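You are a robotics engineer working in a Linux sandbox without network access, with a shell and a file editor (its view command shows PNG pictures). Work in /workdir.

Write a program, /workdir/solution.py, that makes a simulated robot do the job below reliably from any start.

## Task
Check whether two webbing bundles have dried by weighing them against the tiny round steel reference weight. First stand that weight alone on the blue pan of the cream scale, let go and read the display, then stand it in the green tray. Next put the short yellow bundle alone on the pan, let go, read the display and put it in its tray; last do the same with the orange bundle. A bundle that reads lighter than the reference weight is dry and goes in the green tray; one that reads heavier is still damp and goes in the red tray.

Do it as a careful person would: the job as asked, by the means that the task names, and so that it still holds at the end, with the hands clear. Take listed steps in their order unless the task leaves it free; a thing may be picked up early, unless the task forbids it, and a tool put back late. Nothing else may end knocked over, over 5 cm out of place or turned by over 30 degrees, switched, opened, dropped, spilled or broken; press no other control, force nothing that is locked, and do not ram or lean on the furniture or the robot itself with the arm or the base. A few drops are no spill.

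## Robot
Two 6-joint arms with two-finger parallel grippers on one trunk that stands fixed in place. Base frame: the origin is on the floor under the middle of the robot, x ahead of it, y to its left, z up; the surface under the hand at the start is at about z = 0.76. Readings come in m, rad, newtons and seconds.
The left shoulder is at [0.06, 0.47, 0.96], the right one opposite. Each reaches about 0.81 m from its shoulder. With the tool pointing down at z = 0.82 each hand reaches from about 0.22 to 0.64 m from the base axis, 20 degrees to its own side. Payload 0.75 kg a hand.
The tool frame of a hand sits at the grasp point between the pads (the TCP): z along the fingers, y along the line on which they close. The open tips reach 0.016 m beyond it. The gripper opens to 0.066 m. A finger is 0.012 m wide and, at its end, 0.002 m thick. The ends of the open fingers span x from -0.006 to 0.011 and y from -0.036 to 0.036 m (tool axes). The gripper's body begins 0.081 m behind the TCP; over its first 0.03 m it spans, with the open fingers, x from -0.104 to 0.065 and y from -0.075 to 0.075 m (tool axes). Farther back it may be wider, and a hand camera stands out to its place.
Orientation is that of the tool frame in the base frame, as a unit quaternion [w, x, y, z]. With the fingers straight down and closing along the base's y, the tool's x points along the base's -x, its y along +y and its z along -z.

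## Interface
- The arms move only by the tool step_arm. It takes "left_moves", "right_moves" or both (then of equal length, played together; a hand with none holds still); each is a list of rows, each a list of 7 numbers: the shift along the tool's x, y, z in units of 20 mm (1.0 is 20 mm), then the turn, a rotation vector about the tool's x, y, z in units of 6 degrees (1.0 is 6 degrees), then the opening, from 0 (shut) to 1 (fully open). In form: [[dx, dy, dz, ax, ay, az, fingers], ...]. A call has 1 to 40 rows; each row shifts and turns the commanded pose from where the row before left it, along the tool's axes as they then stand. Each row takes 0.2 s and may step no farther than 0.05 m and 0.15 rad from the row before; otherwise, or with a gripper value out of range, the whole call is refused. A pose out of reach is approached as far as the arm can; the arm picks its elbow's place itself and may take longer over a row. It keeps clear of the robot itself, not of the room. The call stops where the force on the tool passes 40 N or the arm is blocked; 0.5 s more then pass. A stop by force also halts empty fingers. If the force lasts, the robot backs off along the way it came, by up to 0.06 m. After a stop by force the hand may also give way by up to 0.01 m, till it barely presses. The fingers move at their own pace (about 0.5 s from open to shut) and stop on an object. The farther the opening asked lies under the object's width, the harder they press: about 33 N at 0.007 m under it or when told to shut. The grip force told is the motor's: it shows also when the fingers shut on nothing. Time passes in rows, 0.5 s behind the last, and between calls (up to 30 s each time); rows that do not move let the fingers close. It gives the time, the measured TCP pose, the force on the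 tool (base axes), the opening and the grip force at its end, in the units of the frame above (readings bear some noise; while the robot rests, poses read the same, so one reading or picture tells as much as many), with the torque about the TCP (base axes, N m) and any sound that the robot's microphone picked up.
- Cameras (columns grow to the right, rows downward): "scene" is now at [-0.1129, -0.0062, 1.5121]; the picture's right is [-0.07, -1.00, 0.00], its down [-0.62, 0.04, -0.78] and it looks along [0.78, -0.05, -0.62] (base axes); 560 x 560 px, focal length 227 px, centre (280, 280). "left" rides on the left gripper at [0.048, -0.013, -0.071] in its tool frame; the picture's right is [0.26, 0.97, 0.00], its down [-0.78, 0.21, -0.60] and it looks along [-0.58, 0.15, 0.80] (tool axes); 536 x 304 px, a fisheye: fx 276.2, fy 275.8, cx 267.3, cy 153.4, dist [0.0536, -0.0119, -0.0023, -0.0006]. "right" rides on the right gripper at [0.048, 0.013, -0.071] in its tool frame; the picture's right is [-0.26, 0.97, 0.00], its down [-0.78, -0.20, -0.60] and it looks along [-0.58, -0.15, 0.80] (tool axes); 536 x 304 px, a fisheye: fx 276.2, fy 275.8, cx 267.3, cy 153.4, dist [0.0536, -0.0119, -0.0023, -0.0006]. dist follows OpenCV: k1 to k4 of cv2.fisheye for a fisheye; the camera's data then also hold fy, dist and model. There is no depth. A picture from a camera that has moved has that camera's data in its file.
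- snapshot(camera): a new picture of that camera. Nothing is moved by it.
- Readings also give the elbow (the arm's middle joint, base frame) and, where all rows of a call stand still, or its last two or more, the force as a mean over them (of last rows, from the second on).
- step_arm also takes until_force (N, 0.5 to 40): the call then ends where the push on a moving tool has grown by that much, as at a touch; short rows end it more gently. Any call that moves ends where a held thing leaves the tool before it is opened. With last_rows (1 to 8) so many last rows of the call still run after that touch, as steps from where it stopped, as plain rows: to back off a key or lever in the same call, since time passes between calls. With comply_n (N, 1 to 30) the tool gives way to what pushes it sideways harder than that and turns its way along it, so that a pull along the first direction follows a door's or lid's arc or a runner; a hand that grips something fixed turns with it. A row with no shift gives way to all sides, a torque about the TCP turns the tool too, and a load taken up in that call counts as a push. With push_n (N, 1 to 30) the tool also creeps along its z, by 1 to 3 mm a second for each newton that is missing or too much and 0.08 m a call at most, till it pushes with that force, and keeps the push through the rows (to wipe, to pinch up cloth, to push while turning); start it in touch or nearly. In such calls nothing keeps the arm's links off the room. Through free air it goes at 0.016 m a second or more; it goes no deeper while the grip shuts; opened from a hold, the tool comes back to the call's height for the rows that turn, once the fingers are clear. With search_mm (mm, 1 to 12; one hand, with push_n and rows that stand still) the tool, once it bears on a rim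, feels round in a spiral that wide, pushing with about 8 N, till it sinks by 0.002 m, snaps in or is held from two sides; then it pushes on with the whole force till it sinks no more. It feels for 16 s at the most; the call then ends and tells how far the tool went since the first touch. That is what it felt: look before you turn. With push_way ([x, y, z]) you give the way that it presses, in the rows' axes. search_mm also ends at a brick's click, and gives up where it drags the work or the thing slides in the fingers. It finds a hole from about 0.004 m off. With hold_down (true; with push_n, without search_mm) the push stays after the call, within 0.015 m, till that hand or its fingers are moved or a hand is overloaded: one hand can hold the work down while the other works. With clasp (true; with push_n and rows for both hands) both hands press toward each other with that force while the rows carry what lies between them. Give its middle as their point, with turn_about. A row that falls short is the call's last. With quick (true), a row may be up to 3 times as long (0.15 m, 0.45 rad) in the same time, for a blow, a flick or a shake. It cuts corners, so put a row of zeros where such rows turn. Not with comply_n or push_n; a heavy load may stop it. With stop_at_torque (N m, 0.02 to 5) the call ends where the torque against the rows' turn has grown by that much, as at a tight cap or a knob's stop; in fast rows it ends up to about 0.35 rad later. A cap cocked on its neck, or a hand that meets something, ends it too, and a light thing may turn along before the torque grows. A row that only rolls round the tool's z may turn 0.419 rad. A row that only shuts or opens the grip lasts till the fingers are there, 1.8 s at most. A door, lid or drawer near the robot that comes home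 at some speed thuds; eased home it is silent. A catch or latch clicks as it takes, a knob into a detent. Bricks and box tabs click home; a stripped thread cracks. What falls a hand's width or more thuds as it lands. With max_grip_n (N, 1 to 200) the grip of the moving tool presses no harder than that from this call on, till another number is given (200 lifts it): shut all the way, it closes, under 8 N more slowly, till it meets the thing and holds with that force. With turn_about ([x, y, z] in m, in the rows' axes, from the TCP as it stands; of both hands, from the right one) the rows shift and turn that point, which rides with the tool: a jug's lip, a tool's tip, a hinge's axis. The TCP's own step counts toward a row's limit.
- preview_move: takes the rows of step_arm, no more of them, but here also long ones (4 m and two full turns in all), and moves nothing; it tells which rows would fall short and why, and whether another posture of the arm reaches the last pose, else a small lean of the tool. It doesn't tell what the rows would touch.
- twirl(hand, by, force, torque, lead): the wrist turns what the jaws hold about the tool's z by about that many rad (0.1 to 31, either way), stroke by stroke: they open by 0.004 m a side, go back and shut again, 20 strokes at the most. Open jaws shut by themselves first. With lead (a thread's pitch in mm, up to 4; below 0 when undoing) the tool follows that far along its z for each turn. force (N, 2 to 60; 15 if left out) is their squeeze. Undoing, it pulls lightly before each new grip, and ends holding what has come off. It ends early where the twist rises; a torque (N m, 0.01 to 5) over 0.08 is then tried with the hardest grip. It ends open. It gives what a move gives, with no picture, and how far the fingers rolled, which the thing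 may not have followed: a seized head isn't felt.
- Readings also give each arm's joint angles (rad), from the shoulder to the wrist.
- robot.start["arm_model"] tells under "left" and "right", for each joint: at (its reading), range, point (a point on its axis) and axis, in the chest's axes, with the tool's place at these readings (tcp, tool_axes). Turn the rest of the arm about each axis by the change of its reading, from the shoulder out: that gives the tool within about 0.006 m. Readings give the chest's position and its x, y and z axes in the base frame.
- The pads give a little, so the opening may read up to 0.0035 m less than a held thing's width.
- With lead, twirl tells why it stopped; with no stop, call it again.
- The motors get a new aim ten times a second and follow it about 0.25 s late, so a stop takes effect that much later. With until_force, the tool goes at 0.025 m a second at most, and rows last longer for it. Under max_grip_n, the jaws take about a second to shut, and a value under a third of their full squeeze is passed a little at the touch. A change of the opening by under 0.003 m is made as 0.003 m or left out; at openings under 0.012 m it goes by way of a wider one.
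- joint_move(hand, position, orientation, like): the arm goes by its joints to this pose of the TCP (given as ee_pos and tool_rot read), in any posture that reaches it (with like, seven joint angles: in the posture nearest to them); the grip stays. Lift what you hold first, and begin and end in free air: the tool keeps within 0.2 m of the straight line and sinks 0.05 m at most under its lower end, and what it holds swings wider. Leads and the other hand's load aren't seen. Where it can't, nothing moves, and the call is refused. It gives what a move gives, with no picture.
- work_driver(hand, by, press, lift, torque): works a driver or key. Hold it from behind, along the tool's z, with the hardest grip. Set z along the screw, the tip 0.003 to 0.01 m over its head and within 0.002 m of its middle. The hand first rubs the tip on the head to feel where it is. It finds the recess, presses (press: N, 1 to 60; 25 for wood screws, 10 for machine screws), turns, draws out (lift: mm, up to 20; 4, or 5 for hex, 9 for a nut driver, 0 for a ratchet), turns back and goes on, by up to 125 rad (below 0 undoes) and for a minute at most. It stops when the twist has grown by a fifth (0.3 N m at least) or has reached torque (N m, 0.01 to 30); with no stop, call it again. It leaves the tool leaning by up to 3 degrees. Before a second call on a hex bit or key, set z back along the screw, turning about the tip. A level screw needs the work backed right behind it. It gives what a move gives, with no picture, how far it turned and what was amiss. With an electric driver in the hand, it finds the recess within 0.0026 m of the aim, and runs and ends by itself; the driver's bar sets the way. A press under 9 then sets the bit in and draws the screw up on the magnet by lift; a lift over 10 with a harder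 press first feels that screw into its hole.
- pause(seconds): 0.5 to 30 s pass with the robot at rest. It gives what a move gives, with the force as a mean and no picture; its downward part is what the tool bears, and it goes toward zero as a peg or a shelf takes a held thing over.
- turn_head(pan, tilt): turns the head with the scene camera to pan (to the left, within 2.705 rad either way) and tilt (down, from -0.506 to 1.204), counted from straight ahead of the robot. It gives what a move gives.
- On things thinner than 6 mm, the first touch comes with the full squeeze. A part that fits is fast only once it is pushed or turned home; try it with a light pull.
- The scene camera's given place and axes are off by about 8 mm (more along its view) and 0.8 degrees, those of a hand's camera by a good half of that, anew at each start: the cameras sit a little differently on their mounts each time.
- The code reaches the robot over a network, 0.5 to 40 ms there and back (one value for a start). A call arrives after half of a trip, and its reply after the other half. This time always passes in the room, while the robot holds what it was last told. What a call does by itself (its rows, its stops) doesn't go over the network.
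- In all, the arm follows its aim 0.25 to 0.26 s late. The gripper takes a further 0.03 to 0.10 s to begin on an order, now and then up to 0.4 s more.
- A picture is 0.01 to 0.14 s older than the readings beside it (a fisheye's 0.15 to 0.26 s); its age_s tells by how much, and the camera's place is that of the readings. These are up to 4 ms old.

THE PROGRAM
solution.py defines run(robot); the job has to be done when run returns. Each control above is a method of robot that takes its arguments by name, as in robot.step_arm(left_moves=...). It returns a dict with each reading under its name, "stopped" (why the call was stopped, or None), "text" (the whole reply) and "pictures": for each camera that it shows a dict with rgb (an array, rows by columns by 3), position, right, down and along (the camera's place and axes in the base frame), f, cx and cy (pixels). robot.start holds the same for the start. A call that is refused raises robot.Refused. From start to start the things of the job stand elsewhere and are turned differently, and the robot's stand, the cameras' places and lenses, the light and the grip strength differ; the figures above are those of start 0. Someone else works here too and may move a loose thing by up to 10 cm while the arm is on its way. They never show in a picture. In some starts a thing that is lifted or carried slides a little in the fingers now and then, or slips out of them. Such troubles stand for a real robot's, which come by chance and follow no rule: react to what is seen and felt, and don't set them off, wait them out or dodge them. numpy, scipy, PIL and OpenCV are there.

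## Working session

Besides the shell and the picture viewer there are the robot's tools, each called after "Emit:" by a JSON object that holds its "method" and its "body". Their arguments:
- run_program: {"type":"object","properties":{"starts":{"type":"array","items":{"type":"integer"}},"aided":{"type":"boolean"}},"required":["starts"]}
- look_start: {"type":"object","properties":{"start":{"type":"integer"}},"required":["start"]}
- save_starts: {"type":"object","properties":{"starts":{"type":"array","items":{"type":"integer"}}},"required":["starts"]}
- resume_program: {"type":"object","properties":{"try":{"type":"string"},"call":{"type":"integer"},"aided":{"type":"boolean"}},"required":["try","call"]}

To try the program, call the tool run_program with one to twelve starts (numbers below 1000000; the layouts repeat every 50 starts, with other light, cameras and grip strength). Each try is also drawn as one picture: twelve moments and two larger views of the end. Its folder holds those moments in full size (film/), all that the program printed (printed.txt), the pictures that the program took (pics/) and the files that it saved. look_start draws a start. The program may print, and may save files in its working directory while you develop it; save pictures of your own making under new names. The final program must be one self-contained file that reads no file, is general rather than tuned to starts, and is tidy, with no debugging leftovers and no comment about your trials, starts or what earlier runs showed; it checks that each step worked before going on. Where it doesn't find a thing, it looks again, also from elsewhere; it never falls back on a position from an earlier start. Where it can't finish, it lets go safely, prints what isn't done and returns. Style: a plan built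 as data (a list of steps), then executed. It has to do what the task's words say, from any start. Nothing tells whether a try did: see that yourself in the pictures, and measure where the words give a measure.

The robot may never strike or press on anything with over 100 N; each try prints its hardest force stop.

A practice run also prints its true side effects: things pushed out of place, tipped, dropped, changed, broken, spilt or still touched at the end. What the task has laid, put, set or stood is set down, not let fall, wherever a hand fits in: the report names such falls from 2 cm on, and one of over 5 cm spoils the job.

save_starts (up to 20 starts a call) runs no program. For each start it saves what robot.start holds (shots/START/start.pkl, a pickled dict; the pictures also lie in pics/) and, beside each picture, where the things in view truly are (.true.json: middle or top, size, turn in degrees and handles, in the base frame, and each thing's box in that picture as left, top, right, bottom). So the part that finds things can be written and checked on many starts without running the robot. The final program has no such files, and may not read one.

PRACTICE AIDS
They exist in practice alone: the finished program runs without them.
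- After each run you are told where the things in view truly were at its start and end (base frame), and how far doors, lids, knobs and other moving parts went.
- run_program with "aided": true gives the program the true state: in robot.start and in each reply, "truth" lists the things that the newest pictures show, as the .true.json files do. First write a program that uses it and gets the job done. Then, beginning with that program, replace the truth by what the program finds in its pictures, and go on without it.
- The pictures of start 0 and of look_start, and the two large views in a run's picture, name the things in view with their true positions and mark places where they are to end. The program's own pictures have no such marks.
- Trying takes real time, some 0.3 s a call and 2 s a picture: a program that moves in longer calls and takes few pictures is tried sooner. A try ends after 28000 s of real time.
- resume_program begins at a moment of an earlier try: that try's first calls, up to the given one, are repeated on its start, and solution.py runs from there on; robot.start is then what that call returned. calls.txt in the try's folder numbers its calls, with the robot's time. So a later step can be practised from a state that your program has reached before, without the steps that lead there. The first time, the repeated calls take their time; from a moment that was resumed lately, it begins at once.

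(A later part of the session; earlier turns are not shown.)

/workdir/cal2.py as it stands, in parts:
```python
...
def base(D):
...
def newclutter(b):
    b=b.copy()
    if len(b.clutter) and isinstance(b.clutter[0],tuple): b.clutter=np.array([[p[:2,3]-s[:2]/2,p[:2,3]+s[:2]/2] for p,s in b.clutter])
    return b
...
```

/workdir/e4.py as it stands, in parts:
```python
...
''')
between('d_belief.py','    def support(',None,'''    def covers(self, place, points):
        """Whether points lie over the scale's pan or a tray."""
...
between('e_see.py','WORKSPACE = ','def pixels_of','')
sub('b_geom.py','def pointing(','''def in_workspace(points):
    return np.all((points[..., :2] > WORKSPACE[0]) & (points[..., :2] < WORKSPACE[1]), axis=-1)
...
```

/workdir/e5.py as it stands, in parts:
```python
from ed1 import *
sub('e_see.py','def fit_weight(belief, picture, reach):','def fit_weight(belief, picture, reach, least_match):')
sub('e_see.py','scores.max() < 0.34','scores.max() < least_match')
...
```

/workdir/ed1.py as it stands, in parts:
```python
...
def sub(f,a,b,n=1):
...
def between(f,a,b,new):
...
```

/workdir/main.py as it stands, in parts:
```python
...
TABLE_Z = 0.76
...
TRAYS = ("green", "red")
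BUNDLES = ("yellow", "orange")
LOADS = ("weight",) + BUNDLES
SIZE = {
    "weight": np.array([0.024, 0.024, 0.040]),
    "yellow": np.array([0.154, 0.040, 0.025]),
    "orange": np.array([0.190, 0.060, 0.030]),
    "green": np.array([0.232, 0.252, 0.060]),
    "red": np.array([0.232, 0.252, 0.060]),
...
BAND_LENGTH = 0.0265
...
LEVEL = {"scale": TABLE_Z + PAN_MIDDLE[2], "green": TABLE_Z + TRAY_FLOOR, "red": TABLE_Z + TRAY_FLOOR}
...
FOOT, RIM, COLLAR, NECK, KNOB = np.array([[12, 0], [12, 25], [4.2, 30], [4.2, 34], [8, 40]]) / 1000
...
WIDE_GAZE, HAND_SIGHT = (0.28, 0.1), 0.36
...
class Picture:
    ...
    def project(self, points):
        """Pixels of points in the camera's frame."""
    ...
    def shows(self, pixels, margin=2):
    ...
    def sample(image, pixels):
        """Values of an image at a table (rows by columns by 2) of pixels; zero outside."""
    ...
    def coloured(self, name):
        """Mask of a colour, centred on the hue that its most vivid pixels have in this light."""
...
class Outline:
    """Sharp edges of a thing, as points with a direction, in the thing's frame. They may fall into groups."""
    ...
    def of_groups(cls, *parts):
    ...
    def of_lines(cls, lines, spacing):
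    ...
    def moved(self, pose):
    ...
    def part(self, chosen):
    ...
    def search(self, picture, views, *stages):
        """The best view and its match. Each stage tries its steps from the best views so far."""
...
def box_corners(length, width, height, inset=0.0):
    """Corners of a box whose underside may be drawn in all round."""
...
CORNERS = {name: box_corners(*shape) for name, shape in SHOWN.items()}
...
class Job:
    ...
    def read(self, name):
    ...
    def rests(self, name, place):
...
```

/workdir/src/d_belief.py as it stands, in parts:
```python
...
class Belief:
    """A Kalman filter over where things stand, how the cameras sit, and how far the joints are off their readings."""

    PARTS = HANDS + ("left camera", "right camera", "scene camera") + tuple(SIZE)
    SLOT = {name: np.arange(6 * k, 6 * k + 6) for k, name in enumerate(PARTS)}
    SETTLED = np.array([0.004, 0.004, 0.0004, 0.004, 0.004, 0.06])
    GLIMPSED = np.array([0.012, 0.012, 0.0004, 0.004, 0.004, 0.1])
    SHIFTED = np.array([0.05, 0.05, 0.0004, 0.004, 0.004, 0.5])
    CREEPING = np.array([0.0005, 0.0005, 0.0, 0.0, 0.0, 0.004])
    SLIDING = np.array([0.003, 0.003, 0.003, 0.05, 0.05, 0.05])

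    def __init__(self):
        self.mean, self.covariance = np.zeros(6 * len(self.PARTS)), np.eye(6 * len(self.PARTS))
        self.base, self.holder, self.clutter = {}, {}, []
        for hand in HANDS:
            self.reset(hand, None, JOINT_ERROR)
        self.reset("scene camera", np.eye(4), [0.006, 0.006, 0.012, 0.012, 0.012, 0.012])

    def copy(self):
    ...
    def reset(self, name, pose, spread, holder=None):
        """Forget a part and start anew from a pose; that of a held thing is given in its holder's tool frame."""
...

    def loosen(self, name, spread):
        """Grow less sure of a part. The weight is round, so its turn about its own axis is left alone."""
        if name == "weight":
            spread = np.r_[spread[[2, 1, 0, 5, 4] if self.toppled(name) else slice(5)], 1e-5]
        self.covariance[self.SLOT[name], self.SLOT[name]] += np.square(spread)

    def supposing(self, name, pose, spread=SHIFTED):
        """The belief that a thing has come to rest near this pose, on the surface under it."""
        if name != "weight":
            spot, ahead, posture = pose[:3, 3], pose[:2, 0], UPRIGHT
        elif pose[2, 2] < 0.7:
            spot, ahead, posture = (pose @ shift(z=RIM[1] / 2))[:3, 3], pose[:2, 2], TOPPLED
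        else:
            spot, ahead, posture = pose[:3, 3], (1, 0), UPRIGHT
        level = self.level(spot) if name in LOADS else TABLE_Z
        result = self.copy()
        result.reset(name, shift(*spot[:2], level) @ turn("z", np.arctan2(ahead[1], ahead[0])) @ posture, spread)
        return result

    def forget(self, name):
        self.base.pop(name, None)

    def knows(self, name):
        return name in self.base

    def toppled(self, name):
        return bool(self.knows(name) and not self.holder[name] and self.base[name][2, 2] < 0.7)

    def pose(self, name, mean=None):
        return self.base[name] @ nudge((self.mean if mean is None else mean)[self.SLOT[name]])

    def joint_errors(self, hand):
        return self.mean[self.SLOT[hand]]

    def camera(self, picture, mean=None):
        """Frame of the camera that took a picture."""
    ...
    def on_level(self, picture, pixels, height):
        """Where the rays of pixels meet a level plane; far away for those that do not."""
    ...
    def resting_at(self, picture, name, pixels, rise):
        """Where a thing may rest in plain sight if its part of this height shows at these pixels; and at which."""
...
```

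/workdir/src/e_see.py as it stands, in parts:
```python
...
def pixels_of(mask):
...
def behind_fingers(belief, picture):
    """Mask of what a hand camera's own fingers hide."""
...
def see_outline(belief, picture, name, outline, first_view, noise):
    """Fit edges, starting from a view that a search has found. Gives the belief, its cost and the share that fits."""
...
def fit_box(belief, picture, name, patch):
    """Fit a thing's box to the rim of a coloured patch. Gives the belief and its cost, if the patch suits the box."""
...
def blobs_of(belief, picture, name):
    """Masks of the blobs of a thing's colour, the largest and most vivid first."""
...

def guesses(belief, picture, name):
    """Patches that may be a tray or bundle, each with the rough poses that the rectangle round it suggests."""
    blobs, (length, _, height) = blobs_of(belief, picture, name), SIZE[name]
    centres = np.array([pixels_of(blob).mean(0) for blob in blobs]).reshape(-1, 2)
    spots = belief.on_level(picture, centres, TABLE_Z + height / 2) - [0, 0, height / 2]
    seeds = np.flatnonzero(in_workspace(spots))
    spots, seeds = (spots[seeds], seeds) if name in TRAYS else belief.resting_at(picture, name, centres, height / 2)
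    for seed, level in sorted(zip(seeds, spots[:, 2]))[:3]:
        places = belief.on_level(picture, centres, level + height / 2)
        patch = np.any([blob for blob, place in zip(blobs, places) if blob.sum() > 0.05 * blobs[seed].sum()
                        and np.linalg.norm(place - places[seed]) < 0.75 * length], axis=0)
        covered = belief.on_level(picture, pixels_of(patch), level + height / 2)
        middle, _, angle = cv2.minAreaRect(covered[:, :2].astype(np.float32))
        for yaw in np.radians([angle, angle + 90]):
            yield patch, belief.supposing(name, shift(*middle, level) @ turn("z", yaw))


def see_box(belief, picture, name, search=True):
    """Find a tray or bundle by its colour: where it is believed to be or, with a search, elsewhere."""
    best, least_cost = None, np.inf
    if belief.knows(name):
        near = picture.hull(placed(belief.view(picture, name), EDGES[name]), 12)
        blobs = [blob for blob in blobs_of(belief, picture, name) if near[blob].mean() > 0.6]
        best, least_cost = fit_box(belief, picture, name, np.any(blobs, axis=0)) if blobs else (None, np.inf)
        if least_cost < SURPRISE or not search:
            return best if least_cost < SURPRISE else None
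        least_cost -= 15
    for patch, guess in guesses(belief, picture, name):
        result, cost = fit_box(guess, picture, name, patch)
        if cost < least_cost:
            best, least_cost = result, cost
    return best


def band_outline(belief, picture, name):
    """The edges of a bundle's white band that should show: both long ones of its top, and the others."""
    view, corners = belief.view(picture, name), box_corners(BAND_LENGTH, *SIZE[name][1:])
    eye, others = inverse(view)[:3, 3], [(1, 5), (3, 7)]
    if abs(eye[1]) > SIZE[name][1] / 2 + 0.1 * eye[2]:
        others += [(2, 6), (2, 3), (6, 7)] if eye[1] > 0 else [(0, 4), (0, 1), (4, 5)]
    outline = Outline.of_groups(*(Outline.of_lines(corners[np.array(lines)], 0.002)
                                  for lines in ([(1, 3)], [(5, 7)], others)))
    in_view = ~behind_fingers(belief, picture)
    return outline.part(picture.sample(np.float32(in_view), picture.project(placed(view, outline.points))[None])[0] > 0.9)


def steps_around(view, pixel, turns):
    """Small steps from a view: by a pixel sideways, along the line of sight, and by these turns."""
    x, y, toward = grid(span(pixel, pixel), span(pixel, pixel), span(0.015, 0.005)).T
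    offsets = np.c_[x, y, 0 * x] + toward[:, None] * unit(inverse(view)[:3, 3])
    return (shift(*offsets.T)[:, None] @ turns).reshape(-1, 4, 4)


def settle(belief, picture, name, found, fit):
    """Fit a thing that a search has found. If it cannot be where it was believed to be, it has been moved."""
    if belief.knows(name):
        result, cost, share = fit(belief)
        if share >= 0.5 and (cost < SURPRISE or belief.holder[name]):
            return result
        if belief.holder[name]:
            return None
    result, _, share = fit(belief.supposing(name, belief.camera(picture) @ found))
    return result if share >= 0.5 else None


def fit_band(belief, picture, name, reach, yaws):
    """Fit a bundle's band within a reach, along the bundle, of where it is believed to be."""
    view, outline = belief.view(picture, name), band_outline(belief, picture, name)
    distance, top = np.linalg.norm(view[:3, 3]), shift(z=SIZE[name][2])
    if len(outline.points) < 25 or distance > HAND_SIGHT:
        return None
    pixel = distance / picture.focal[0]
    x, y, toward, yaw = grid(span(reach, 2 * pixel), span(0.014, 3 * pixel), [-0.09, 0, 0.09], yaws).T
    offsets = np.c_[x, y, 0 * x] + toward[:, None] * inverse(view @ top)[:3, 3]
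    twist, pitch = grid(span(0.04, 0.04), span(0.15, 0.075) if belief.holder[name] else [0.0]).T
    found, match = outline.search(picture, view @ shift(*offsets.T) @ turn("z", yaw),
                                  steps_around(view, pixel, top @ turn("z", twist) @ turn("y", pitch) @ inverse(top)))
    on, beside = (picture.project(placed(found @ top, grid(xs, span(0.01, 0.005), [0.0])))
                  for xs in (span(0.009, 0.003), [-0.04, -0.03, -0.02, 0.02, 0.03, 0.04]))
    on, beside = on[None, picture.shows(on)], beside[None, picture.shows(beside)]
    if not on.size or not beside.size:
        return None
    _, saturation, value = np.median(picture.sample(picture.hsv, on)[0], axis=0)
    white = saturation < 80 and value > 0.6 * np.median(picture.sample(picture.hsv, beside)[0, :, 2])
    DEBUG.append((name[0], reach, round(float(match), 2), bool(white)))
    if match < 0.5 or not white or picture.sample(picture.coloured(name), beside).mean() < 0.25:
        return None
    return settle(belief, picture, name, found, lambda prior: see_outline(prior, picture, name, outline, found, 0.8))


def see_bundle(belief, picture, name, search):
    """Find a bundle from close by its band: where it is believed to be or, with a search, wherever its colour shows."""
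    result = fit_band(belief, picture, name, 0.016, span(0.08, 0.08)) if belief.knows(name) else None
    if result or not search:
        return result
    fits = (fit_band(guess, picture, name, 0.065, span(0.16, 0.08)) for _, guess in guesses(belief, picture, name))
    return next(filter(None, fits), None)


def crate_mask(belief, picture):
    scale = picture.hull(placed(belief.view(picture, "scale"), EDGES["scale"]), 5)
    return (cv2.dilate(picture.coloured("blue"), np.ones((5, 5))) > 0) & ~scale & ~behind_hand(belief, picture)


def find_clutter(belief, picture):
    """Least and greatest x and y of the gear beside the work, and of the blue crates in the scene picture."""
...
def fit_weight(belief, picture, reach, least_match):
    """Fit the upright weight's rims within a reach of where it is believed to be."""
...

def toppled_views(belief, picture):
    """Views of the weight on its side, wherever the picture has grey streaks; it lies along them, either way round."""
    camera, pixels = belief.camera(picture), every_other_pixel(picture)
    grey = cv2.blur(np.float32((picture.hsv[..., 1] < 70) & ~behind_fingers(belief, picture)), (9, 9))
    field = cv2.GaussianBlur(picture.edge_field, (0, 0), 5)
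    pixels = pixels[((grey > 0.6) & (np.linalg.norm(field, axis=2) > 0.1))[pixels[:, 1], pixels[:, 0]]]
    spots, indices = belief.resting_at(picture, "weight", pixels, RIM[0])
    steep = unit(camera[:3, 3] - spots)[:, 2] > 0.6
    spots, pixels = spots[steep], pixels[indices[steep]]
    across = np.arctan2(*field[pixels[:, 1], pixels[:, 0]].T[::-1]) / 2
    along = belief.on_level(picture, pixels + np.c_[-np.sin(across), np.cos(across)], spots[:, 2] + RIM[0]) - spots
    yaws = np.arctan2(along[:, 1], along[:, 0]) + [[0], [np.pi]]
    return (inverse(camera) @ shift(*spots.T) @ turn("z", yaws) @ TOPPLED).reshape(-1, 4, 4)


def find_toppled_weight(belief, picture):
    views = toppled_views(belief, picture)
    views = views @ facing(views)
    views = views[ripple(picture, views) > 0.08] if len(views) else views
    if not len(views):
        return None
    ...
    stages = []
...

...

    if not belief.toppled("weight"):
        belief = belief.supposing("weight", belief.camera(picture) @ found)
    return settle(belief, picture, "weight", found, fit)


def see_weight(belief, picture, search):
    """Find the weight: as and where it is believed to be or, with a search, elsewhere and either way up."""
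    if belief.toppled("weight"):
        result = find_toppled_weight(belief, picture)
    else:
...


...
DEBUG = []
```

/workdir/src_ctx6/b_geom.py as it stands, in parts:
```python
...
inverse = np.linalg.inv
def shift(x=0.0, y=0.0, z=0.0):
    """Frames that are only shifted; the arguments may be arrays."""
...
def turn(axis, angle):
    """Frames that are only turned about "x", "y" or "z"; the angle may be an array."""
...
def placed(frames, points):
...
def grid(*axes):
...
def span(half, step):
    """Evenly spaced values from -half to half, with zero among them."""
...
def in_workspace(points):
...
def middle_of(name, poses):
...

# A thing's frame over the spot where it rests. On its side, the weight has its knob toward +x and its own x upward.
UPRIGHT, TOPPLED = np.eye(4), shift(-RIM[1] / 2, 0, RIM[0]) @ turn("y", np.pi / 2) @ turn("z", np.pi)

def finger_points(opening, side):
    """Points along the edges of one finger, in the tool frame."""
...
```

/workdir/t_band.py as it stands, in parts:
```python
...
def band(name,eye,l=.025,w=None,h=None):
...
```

```bash
cd /workdir && python - <<'E'
from ed1 import *
between('b_geom.py',"# A thing's frame over the spot","def finger_points",'''def posture(name, on_side):
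    """A thing's frame over the spot where it rests. On its side, the weight has its knob toward +x."""
    if not on_side:
        return np.eye(4)
    if name == "weight":
        return shift(-RIM[1] / 2, 0, RIM[0]) @ turn("y", np.pi / 2) @ turn("z", np.pi)
    return shift(0, SIZE[name][2] / 2, SIZE[name][1] / 2) @ turn("x", np.pi / 2)


def section(name, on_side):
    """Width and height of a thing as it rests."""
    _, width, height = SIZE[name]
    return (width, height) if not on_side else (width, width) if name == "weight" else (height, width)


''')
sub('d_belief.py','''    CREEPING =''','''    ASKEW = np.array([0.04, 0.04, 0.04, 0.4, 0.4, 0.4])
    CREEPING =''')
sub('d_belief.py','''        self.base, self.holder, self.clutter = {}, {}, []
''','''        self.base, self.holder, self.clutter = {}, {}, []
        self.on_side, self.leaning = dict.fromkeys(SIZE, False), dict.fromkeys(SIZE, False)
''')
between('d_belief.py','    def loosen','    def forget','''    def loosen(self, name, spread):
        """Grow less sure of a part. The weight is round, so its turn about its own axis is left alone."""
        if name in LOADS:
            spread = np.abs(spread.reshape(2, 3) @ posture(name, self.on_side[name])[:3, :3]).ravel()
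        if name == "weight":
            spread[5] = 1e-5
        self.covariance[self.SLOT[name], self.SLOT[name]] += np.square(spread)

    def supposing(self, name, pose, spread=SHIFTED, leaning=False):
        """The belief that a thing has come to rest near this pose: flat on the surface under it, or leaning."""
        result = self.copy()
        if name in BUNDLES:
            middle = shift(z=SIZE[name][2] / 2)
            if pose[2, 1] + pose[2, 2] < 0:
                pose = pose @ middle @ turn("x", np.pi) @ inverse(middle)
            result.on_side[name], result.leaning[name] = bool(pose[2, 1] > pose[2, 2]), leaning
        elif name == "weight":
            result.on_side[name] = bool(pose[2, 2] < 0.7)
        if not leaning:
            rest = posture(name, result.on_side[name])
            if name == "weight":
                spot, ahead = placed(pose, inverse(rest)[None, :3, 3] * [0, 0, 1])[0], pose[:2, 2] + [1e-9, 0]
            else:
                spot, ahead = middle_of(name, pose), pose[:2, 0]
            level = self.level(spot) if name in LOADS else TABLE_Z
            pose = shift(*spot[:2], level) @ turn("z", np.arctan2(ahead[1], ahead[0])) @ rest
        result.reset(name, pose, spread)
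        return result

''')
between('d_belief.py','    def toppled','    def pose','')
sub('d_belief.py','''    def joint_errors''','''    def footing(self, name):
        """Frame of the face that a thing rests on."""
        return self.pose(name) @ inverse(posture(name, self.on_side[name]))

    def joint_errors''')
# perception
between('e_see.py','def guesses','def see_box','''def patches(belief, picture, name):
    """Blobs of a thing's colour that lie over the bench, each joined with those near it."""
    blobs = blobs_of(belief, picture, name)
    centres = np.array([pixels_of(blob).mean(0) for blob in blobs]).reshape(-1, 2)
    spots, taken = belief.on_level(picture, centres, TABLE_Z + 0.04), ~np.ones(len(blobs), bool)
    for seed in np.flatnonzero(in_workspace(spots) | (picture.camera != "scene"))[:4]:
        if not taken[seed]:
            near = (np.linalg.norm(spots - spots[seed], axis=1) < 0.85 * SIZE[name][0]) & ~taken
            taken |= near
            yield np.any([blobs[k] for k in np.flatnonzero(near) if blobs[k].sum() > 0.05 * blobs[seed].sum()], axis=0)


def rectangle_round(belief, picture, patch, height):
    """Frame of the rectangle round a patch, taken to lie at this height, with x along its longer side."""
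    covered = belief.on_level(picture, pixels_of(patch), height)
    middle, (one, other), angle = cv2.minAreaRect(covered[:, :2].astype(np.float32))
    return shift(*middle, height) @ turn("z", np.radians(angle + 90 * (one < other)))


def guesses(belief, picture, name):
    """Patches that may be a tray or a flat bundle, each with the rough poses that it suggests."""
    rise = SIZE[name][2] / 2
    for patch in patches(belief, picture, name):
        centre = pixels_of(patch).mean(0, keepdims=True)
        for level in [TABLE_Z] if name in TRAYS else belief.resting_at(picture, name, centre, rise)[0][:, 2]:
            pose = rectangle_round(belief, picture, patch, level + rise)
            for yaw in (0, np.pi / 2):
                yield patch, belief.supposing(name, pose @ turn("z", yaw))


''')
between('e_see.py','def band_outline','def steps_around','''def band_outline(belief, picture, name):
    """The edges of a bundle's white band that should show: both long ones of its top, and the others."""
    view, on_side = belief.view(picture, name), belief.on_side[name]
    rest, (width, height) = posture(name, on_side), section(name, on_side)
    eye, others = (rest @ inverse(view))[:3, 3], [(1, 5), (3, 7)]
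    if abs(eye[1]) > width / 2 + 0.1 * eye[2]:
        others += [(2, 6), (2, 3), (6, 7)] if eye[1] > 0 else [(0, 4), (0, 1), (4, 5)]
    corners = placed(inverse(rest), box_corners(BAND_LENGTH, width, height))
    outline = Outline.of_groups(*(Outline.of_lines(corners[np.array(lines)], 0.002)
                                  for lines in ([(1, 3)], [(5, 7)], others)))
    in_view = ~behind_fingers(belief, picture)
    return outline.part(picture.sample(np.float32(in_view), picture.project(placed(view, outline.points))[None])[0] > 0.9)


''')
sub('e_see.py','''    result, _, share = fit(belief.supposing(name, belief.camera(picture) @ found))
''','''    leaning = belief.leaning[name]
    spread = Belief.ASKEW if leaning else Belief.SHIFTED
    result, _, share = fit(belief.supposing(name, belief.camera(picture) @ found, spread, leaning))
''')
between('e_see.py','def fit_band','def crate_mask','''def fit_band(belief, picture, name, reach, yaws):
    """Fit a bundle's band within a reach, along the bundle, of where it is believed to be. Gives belief and match."""
    on_side = belief.on_side[name]
    top = inverse(posture(name, on_side)) @ shift(z=section(name, on_side)[1])
    view, outline = belief.view(picture, name) @ top, band_outline(belief, picture, name)
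    distance = np.linalg.norm(view[:3, 3])
    if len(outline.points) < 25 or distance > HAND_SIGHT:
        return None, 0.0
    pixel = distance / picture.focal[0]
    x, y, toward, yaw = grid(span(reach, 2 * pixel), span(0.014, 3 * pixel), [-0.09, 0, 0.09], yaws).T
    offsets = np.c_[x, y, 0 * x] + toward[:, None] * inverse(view)[:3, 3]
    twist, pitch, roll = grid(span(0.04, 0.04), span(0.15, 0.075) if belief.holder[name] else [0.0],
                              span(0.2, 0.1) if belief.leaning[name] else [0.0]).T
    face, match = outline.moved(inverse(top)).search(
        picture, view @ shift(*offsets.T) @ turn("z", yaw),
        steps_around(view, pixel, turn("z", twist) @ turn("y", pitch) @ turn("x", roll)))
    on, beside = (picture.project(placed(face, grid(xs, span(0.01, 0.005), [0.0])))
                  for xs in (span(0.009, 0.003), [-0.04, -0.03, -0.02, 0.02, 0.03, 0.04]))
    on, beside = on[None, picture.shows(on)], beside[None, picture.shows(beside)]
    if not on.size or not beside.size:
        return None, 0.0
    _, saturation, value = np.median(picture.sample(picture.hsv, on)[0], axis=0)
    white = saturation < 80 and value > 0.6 * np.median(picture.sample(picture.hsv, beside)[0, :, 2])
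    DEBUG.append((name[0], reach, round(float(match), 2), bool(white)))
    if match < 0.5 or not white or picture.sample(picture.coloured(name), beside).mean() < 0.25:
        return None, 0.0
    found = face @ inverse(top)
    return settle(belief, picture, name, found, lambda prior: see_outline(prior, picture, name, outline, found, 0.8)), match


def find_leaning(belief, picture, name):
    """Find a bundle however it is pitched and rolled: roughly by the rim of its colour, then by its band."""
    fits = []
    for patch in islice(patches(belief, picture, name), 1):
        level = belief.level(rectangle_round(belief, picture, patch, TABLE_Z + 0.06)[:3, 3])
        middle = rectangle_round(belief, picture, patch, min(level + 0.05, LEVEL["scale"] + 0.02))
        for pitch, roll in grid(span(0.6, 0.6), np.arange(4) * np.pi / 4):
            pose = middle @ turn("y", pitch) @ turn("x", roll) @ shift(z=-SIZE[name][2] / 2)
            fits.append(fit_box(belief.supposing(name, pose, Belief.ASKEW, leaning=True), picture, name, patch))
    best, best_score = None, -np.inf
    for rough, cost in sorted((fit for fit in fits if fit[0]), key=lambda fit: fit[1])[:6]:
        result, match = fit_band(rough, picture, name, 0.016, [0.0])
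        DEBUG.append(("lean", round(cost, 1), round(float(match), 2), result and np.round(np.degrees(np.arcsin(result.pose(name)[2, :2])))))
        if result and match - 0.02 * cost > best_score:
            best, best_score = result, match - 0.02 * cost
    return best


def see_bundle(belief, picture, name, search):
    """Find a bundle from close by its band: where it is believed to be or, with a search, wherever its colour shows."""
    result = fit_band(belief, picture, name, 0.016, span(0.08, 0.08))[0] if belief.knows(name) else None
    if search and not result:
        fits = (fit_band(guess, picture, name, 0.065, span(0.16, 0.08))[0] for _, guess in guesses(belief, picture, name))
        result = next(filter(None, fits), None)
    if search and not (result and see_box(result, picture, name, search=False)):
        result = find_leaning(belief, picture, name) or result
    if result and result.leaning[name] and not result.holder[name]:
        level = result.supposing(name, result.pose(name), Belief.GLIMPSED)
        if np.abs(placed(level.pose(name), CORNERS[name]) - placed(result.pose(name), CORNERS[name])).max() < 0.022:
            return fit_band(level, picture, name, 0.016, span(0.08, 0.08))[0] or result
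    return result


''')
sub('e_see.py','turn("z", yaws) @ TOPPLED)','turn("z", yaws) @ posture("weight", True))')
sub('e_see.py','''    if not belief.toppled("weight"):
        belief''','''    if not (belief.knows("weight") and belief.on_side["weight"]):
        belief''')
between('e_see.py','''    if belief.toppled("weight"):
        result = find''','''    if result or not search:
        return result
    return find_upright''','''    if not belief.knows("weight"):
        result = None
    elif belief.on_side["weight"] and not belief.holder["weight"]:
        result = find_toppled_weight(belief, picture)
    else:
        result = fit_weight(belief, picture, 0.02, 0.34)
''')
s=open('cal2.py').read()
s=s.replace('''    if len(b.clutter) and''','''    if not hasattr(b,'on_side'):
        b.on_side=dict.fromkeys(SIZE,False); b.leaning=dict.fromkeys(SIZE,False); b.on_side['weight']=bool(b.knows('weight') and not b.holder['weight'] and b.base['weight'][2,2]<.7)
    if len(b.clutter) and''')
open('cal2.py','w').write(s)
E
grep -n "toppled\|TOPPLED\|UPRIGHT" src/*.py | cut -c1-170
```

```text
src/e_see.py:374:def toppled_views(belief, picture):
src/e_see.py:389:def find_toppled_weight(belief, picture):
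src/e_see.py:390:    views = toppled_views(belief, picture)
src/e_see.py:421:        result = find_toppled_weight(belief, picture)
src/e_see.py:426:    return find_upright_weight(belief, picture) or find_toppled_weight(belief, picture)
src/f_plan.py:108:def grip_shapes(name, toppled=False):
src/f_plan.py:114:    if toppled:
src/f_plan.py:128:    tip_height = 0.002 if toppled else 0.006 if name == "weight" else 0.007 - 0.012 * np.abs(roll)
src/f_plan.py:132:    return inverse(TOPPLED if toppled else UPRIGHT) @ tools, opening, gap, cost
src/f_plan.py:162:        spots = shift(x, y) @ turn("z", yaw) @ (TOPPLED if aim.on_side else UPRIGHT)
src/f_plan.py:194:    if belief.toppled(name):
src/f_plan.py:206:    pose, toppled = belief.pose(name), belief.toppled(name)
src/f_plan.py:208:    shapes, opening, gap, own_cost = grip_shapes(name, toppled)
src/f_plan.py:209:    headings = turn("z", np.linspace(0, 2 * np.pi, 1 if toppled else 24 if name == "weight" else 2, endpoint=False))
src/h_job.py:211:        return self.belief.covers(place, self.position(name)) and not self.belief.toppled(name)
src/h_job.py:251:            if not has_moved(name, before, now, 0.006 if self.belief.toppled(name) else 0.003):
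src/h_job.py:386:        by_touch = self.belief.toppled(name) or top - tips.max() < 0.012
```

```bash
cd /workdir; ls; wc -l src/*.py; cat build.sh; cat solution.py
```

```text
__pycache__
an1.py
an2.py
an3.py
bc.py
build.sh
cal1.py
cal2.py
cal3.py
col.py
col2.py
col3.py
d1.py
dev.py
dev_solution.py
devlog.py
e1.py
e2.py
e3.py
e4.py
e5.py
ed1.py
fallback1.py
final.py
fing.py
fr.py
lib0.py
m1.py
m2.py
m3.py
m4.py
m5.py
m6.py
main.py
meas.py
mont.py
pics
pnp0.py
raw.py
runs
shots
show.py
solution.py
src
src_ctx4
src_ctx5
src_ctx6
start0
t_band.py
t_c2.py
t_c3.py
t_crate.py
t_grip.py
t_hover.py
t_lie.py
t_plan.py
t_replay.py
t_see.py
t_spots.py
t_wide.py
t_y.py
tab.py
v
v_spots.py
vis0.py
wc.py
wprof.py
ws.py
wt.py
x_drop.py
  111 src/a_head.py
  120 src/b_geom.py
  204 src/c_pic.py
  172 src/d_belief.py
  438 src/e_see.py
  243 src/f_plan.py
   77 src/g_arm.py
  458 src/h_job.py
 1823 total
#!/bin/sh
cd /workdir && cat src/[a-z]_*.py > main.py
python - <<'P'
import re
s=''.join(l for l in open('main.py') if 'DEBUG' not in l)
s=re.sub(r'\n{4,}','\n\n\n',s)
open('final.py','w').write(s)
P
import sys
sys.path.insert(0, '/workdir')
import devlog
def run(robot):
    devlog.run(robot)
```

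```bash
cd /workdir; cat src/a_*.py src/b_*.py
```

```text
"""Weigh two webbing bundles against a steel reference weight and sort them into trays."""
import copy
from collections import Counter
from functools import cached_property
from itertools import islice, product
from typing import NamedTuple

import cv2
import numpy as np
from scipy.spatial.transform import Rotation

# Each step names a method of Job and gives its arguments.
PLAN = [
    ("survey",),
    ("put", "weight", "scale"),
    ("read", "weight"),
    ("put", "weight", "green"),
    ("put", "yellow", "scale"),
    ("read", "yellow"),
    ("sort", "yellow"),
    ("put", "orange", "scale"),
    ("read", "orange"),
    ("sort", "orange"),
    ("finish",),
]

# ------------------------------------------------------------------ what the things are like
# Metres and radians. A thing's frame lies in the middle of its underside, with z up.

TABLE_Z = 0.76
HANDS = ("left", "right")
TRAYS = ("green", "red")
BUNDLES = ("yellow", "orange")
LOADS = ("weight",) + BUNDLES
SIZE = {
    "weight": np.array([0.024, 0.024, 0.040]),
    "yellow": np.array([0.154, 0.040, 0.025]),
    "orange": np.array([0.190, 0.060, 0.030]),
    "green": np.array([0.232, 0.252, 0.060]),
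    "red": np.array([0.232, 0.252, 0.060]),
    "scale": np.array([0.380, 0.310, 0.104]),
}
# The coloured box that shows of a thing. A tray narrows downward; a bundle's white band stands out round its layers.
SHOWN = {"yellow": (0.153, 0.034, 0.024, 0.0015), "orange": (0.190, 0.054, 0.028, 0.002),
         "green": (0.238, 0.259, 0.060, 0.0015), "red": (0.238, 0.259, 0.060, 0.0015)}
BAND_LENGTH = 0.0265
TRAY_WALL, TRAY_FLOOR = 0.009, 0.004
# Crates stand behind the trays; other gear takes up the bench from this far beside the outer tray's middle.
CLUTTER_HEIGHT, FREE_BESIDE_TRAY = 0.12, 0.46
# The middle, from that tray, and the half size of the spare stretch of bench between the two.
SPARE_MIDDLE, SPARE_HALF = (-0.02, -0.29), np.array([0.135, 0.16])
PAN_MIDDLE, PAN_HALF = np.array([0.055, 0.0, 0.104]), np.array([0.133, 0.153])
LEVEL = {"scale": TABLE_Z + PAN_MIDDLE[2], "green": TABLE_Z + TRAY_FLOOR, "red": TABLE_Z + TRAY_FLOOR}
# Least and greatest x and y of the part of the bench that the hands can work on.
WORKSPACE = np.array([[0.265, -0.78], [0.76, 0.62]])
# Corners of the dark front panel and of the lit display, as the reader sees them, clockwise from top left.
PANEL = np.array([[-107, 133, 88], [-107, -133, 88], [-189, -133, 43], [-189, 133, 43]]) / 1000
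DISPLAY = np.array([[-130, 105, 75.7], [-130, -17, 75.7], [-163, -17, 57.5], [-163, 105, 57.5]]) / 1000
# Radius and height of the weight at its foot, the rim of its body, both ends of its neck, and its knob.
FOOT, RIM, COLLAR, NECK, KNOB = np.array([[12, 0], [12, 25], [4.2, 30], [4.2, 34], [8, 40]]) / 1000
# Hue, leeway of the hue (degrees) and least saturation (of 255).
COLOUR = {"green": (128, 26, 60), "red": (1, 11, 90), "orange": (21, 6.5, 95),
          "yellow": (46, 10, 85), "blue": (225, 20, 100)}
# The display's digits. Their pitch and the width of the " g" behind them are shares of the display's width.
DIGIT_PITCH, UNIT_WIDTH = 0.142, 0.234
DIGIT_ART = """
...++#+... ...+++.... ...+##+... ...+#++... .....+#+.. ..+++++++. ...++#+... +#######+. ...+##+... ...++++...
..######+. .+####+... .+######+. .+######+. ....+###.. .+#######. ..######+. +########. .+######+. .+######..
.###..+##. .##+##+... .##+..+##. +##+..###. ...+####.. .+#+...... .+##..+#+. ......+##. .##+..+##. .##+..###.
.##+...##. ....##+... ......+##. ......+##. ...##+##.. .##+...... .##+...... .....+##.. .##+..+##. +##...+##.
.##....##+ ....##+... ......###. .....+##+. ..##..##.. .#######.. .##+++++.. .....##+.. .+##++##+. +##...+##+
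.##....##+ ....##+... ....+###.. ...+###+.. .##...##.. .########. +########. ....##+... ..+#####.. .###.+###+
.##....##+ ....##.... ...+##+... ....++##+. +#+...##.. .......##+ +##+..+##+ ...+##.... .##+..+##. .+#######+
.##+...##. ....##.... ..+##+.... ......+##. #########+ .......### .##....##+ ...##+.... +##....##+ ......+##.
.##+..+##. ....##.... .###...... +##...+##+ +#+######+ .++....##+ .##+...##+ ..+##+.... +##....##+ ..+...+##.
.+##++##+. .++####++. +####++++. .###++###. .....+##.. .###++###. .+##++###. ..+##..... .###..###. .###++##+.
..+####+.. .########. +########. ..#####+.. ......##.. ..+#####.. ..+####+.. ..+##..... ..######.. ..+####...
"""

# ------------------------------------------------------------------ what the robot is like

SHOULDER = {"left": np.array([0.06, 0.47, 0.96]), "right": np.array([0.06, -0.47, 0.96])}
UPPER_ARM, FOREARM, WRIST_TO_TCP = np.array([0.06, 0.0, 0.3]), 0.3, 0.2
FULL_OPENING = 0.066
# Outline of an open finger as the hand camera sees it, in the tool frame.
FINGER_OUTLINE = np.array([[13.7, 45.9, -10], [8.4, 33, 17.6], [-2, 33, 17.6], [-16.2, 36.6, -25]]) / 1000
# Cuts through a finger along the tool's z: z, least x, greatest x, thickness.
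FINGER_CUTS = np.array([[17.6, -2, 8.5, 2], [0, -8, 12, 9], [-20, -15, 16, 17], [-40, -22, 22, 23],
                        [-55, -28, 28, 26], [-75, -30, 30, 26]]) / 1000
# Least and greatest corner of the gripper's rail, its camera, the bracket opposite and the wrist.
HAND_BLOCKS = np.array([[[-25, -75, -100], [25, 75, -75]], [[30, -35, -100], [65, 35, -70]],
                        [[-110, -35, -150], [-60, 35, -100]], [[-40, -40, -240], [40, 40, -100]]]) / 1000
PINCH = np.array([0.003, 0.0, 0.010])
LONGEST_REACH = 0.59
# How far the command has to lead each joint for it to move, backward and forward: with the wrist at its usual
# distance from the shoulder, and more for each metre beyond that.
JOINT_LAG = np.array([[-3, -42, -14, -3, -5, -3], [3, -4, 2, 3, 4, 4]]) / 1000
USUAL_REACH, LAG_BY_REACH = 0.4, np.array([[0, -75, 0, 0, 0, 0], [0, -35, 0, 0, 0, 0]]) / 1000
# Spread of the joints' errors at first, and what one radian of travel and one short move add to it.
JOINT_ERROR = np.array([25, 15, 25, 45, 40, 70]) / 1000
JOINT_DRIFT = np.array([25, 20, 25, 40, 40, 45]) / 1000
JOINT_PLAY = np.array([2, 2, 3, 5, 5, 7]) / 1000
# The range in which each joint is at ease, and how far beyond it begins to be strained.
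JOINT_EASE = np.array([[-1.4, -1.0, 1.05, -0.6, 0.8, -2.5], [1.4, 0.8, 2.3, 0.6, 1.75, 2.5]])
JOINT_GIVE = np.array([0.5, 0.3, 0.35, 0.8, 0.35, 0.22])
PARKED = {"left": (0.27, 0.42, 1.08), "right": (0.27, -0.42, 1.08)}
# How a hand camera looks at a thing: from how far, and at what angle above its axis.
GAZE = {"weight": (0.17, 0.2), "yellow": (0.23, 0.1), "orange": (0.26, 0.1), "scale": (0.2, 0.3)}
WIDE_GAZE, HAND_SIGHT = (0.28, 0.1), 0.36
# Metres a row.
BRISK, GENTLE = 0.022, 0.007


# ------------------------------------------------------------------ frames and kinematics

inverse = np.linalg.inv


def shift(x=0.0, y=0.0, z=0.0):
    """Frames that are only shifted; the arguments may be arrays."""
    frames = np.zeros(np.broadcast(x, y, z).shape + (4, 4)) + np.eye(4)
    frames[..., 0, 3], frames[..., 1, 3], frames[..., 2, 3] = x, y, z
    return frames


def turn(axis, angle):
    """Frames that are only turned about "x", "y" or "z"; the angle may be an array."""
    i, j = {"x": (1, 2), "y": (2, 0), "z": (0, 1)}[axis]
    frames = np.zeros(np.shape(angle) + (4, 4)) + np.eye(4)
    frames[..., i, i] = frames[..., j, j] = np.cos(angle)
    frames[..., j, i], frames[..., i, j] = np.sin(angle), -np.sin(angle)
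    return frames


def frame(position, axes):
    result = shift(*position)
    result[:3, :3] = axes
    return result


def nudge(step):
    """The frame reached by a shift and a rotation vector."""
    return frame(step[:3], cv2.Rodrigues(np.array(step[3:], float))[0])


def step_between(a, b):
    """The shift and rotation vector, in the axes of frame a, that lead to frame b."""
    step = inverse(a) @ b
    return np.r_[step[:3, 3], Rotation.from_matrix(step[:3, :3]).as_rotvec()]


def placed(frames, points):
    return points @ np.swapaxes(frames[..., :3, :3], -1, -2) + frames[..., None, :3, 3]


def unit(vectors):
    return vectors / np.maximum(np.linalg.norm(vectors, axis=-1, keepdims=True), 1e-12)


def grid(*axes):
    return np.stack(np.meshgrid(*axes, indexing="ij"), -1).reshape(-1, len(axes))


def span(half, step):
    """Evenly spaced values from -half to half, with zero among them."""
    return np.linspace(-half, half, 2 * int(np.ceil(half / step)) + 1)


def in_workspace(points):
    return np.all((points[..., :2] > WORKSPACE[0]) & (points[..., :2] < WORKSPACE[1]), axis=-1)


def pointing(heading, tilt):
    """Tool orientation that points down, with the tips leaning by tilt toward the heading."""
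    return turn("z", heading) @ turn("y", np.pi - tilt)


def forward(hand, joints):
    """Tool frames for joint angles. Both arms count their angles the way the right one does."""
    q = np.moveaxis(joints, -1, 0)
    elbow = shift(*SHOULDER[hand]) @ turn("z", q[0]) @ turn("y", q[1]) @ shift(*UPPER_ARM)
    wrist = elbow @ turn("y", q[2]) @ shift(z=FOREARM)
    return wrist @ turn("z", q[3]) @ turn("y", q[4]) @ turn("z", q[5]) @ shift(z=WRIST_TO_TCP)


def joints_for(hand, tools):
    """Joint angles for tool frames; the elbow is straight where they are out of reach."""
    x, y, z = np.moveaxis(tools[..., :3, 3] - WRIST_TO_TCP * tools[..., :3, 2] - SHOULDER[hand], -1, 0)
    upper, crook = np.linalg.norm(UPPER_ARM), np.arctan2(UPPER_ARM[0], UPPER_ARM[2])
    bend = np.arccos(np.clip((x * x + y * y + z * z - upper ** 2 - FOREARM ** 2) / (2 * upper * FOREARM), -1, 1))
    waist = np.arctan2(y, x)
    lean = np.arctan2(np.hypot(x, y), z) - np.arctan2(FOREARM * np.sin(bend), upper + FOREARM * np.cos(bend))
    rest = turn("y", -lean - bend) @ turn("z", -waist) @ tools
    return np.stack([waist, lean - crook, bend + crook, np.arctan2(rest[..., 1, 2], rest[..., 0, 2]),
                     np.arccos(np.clip(rest[..., 2, 2], -1, 1)), np.arctan2(rest[..., 2, 1], -rest[..., 2, 0])], -1)


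def box_edges(low, high, step=0.012):
    """Points along the twelve edges of a box."""
    points = grid(*(np.linspace(a, b, 2 + int((b - a) / step)) for a, b in zip(low, high)))
    return points[(np.isclose(points, low) | np.isclose(points, high)).sum(1) >= 2]


def bounds(size):
    return size * [-0.5, -0.5, 0], size * [0.5, 0.5, 1]


def middle_of(name, poses):
    return placed(poses, SIZE[name][None] * [0, 0, 0.5])[..., 0, :]


def posture(name, on_side):
    """A thing's frame over the spot where it rests. On its side, the weight has its knob toward +x."""
    if not on_side:
        return np.eye(4)
    if name == "weight":
        return shift(-RIM[1] / 2, 0, RIM[0]) @ turn("y", np.pi / 2) @ turn("z", np.pi)
    return shift(0, SIZE[name][2] / 2, SIZE[name][1] / 2) @ turn("x", np.pi / 2)


def section(name, on_side):
    """Width and height of a thing as it rests."""
    _, width, height = SIZE[name]
    return (width, height) if not on_side else (width, width) if name == "weight" else (height, width)


def finger_points(opening, side):
    """Points along the edges of one finger, in the tool frame."""
    z = np.linspace(FINGER_CUTS[0, 0], FINGER_CUTS[-1, 0], 16)
    low, high, thickness = (np.interp(-z, -FINGER_CUTS[:, 0], FINGER_CUTS[:, k]) for k in (1, 2, 3))
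    return np.vstack([np.c_[x, side * (opening / 2 + y), z] for x in (low, high) for y in (0 * z, thickness)])
```

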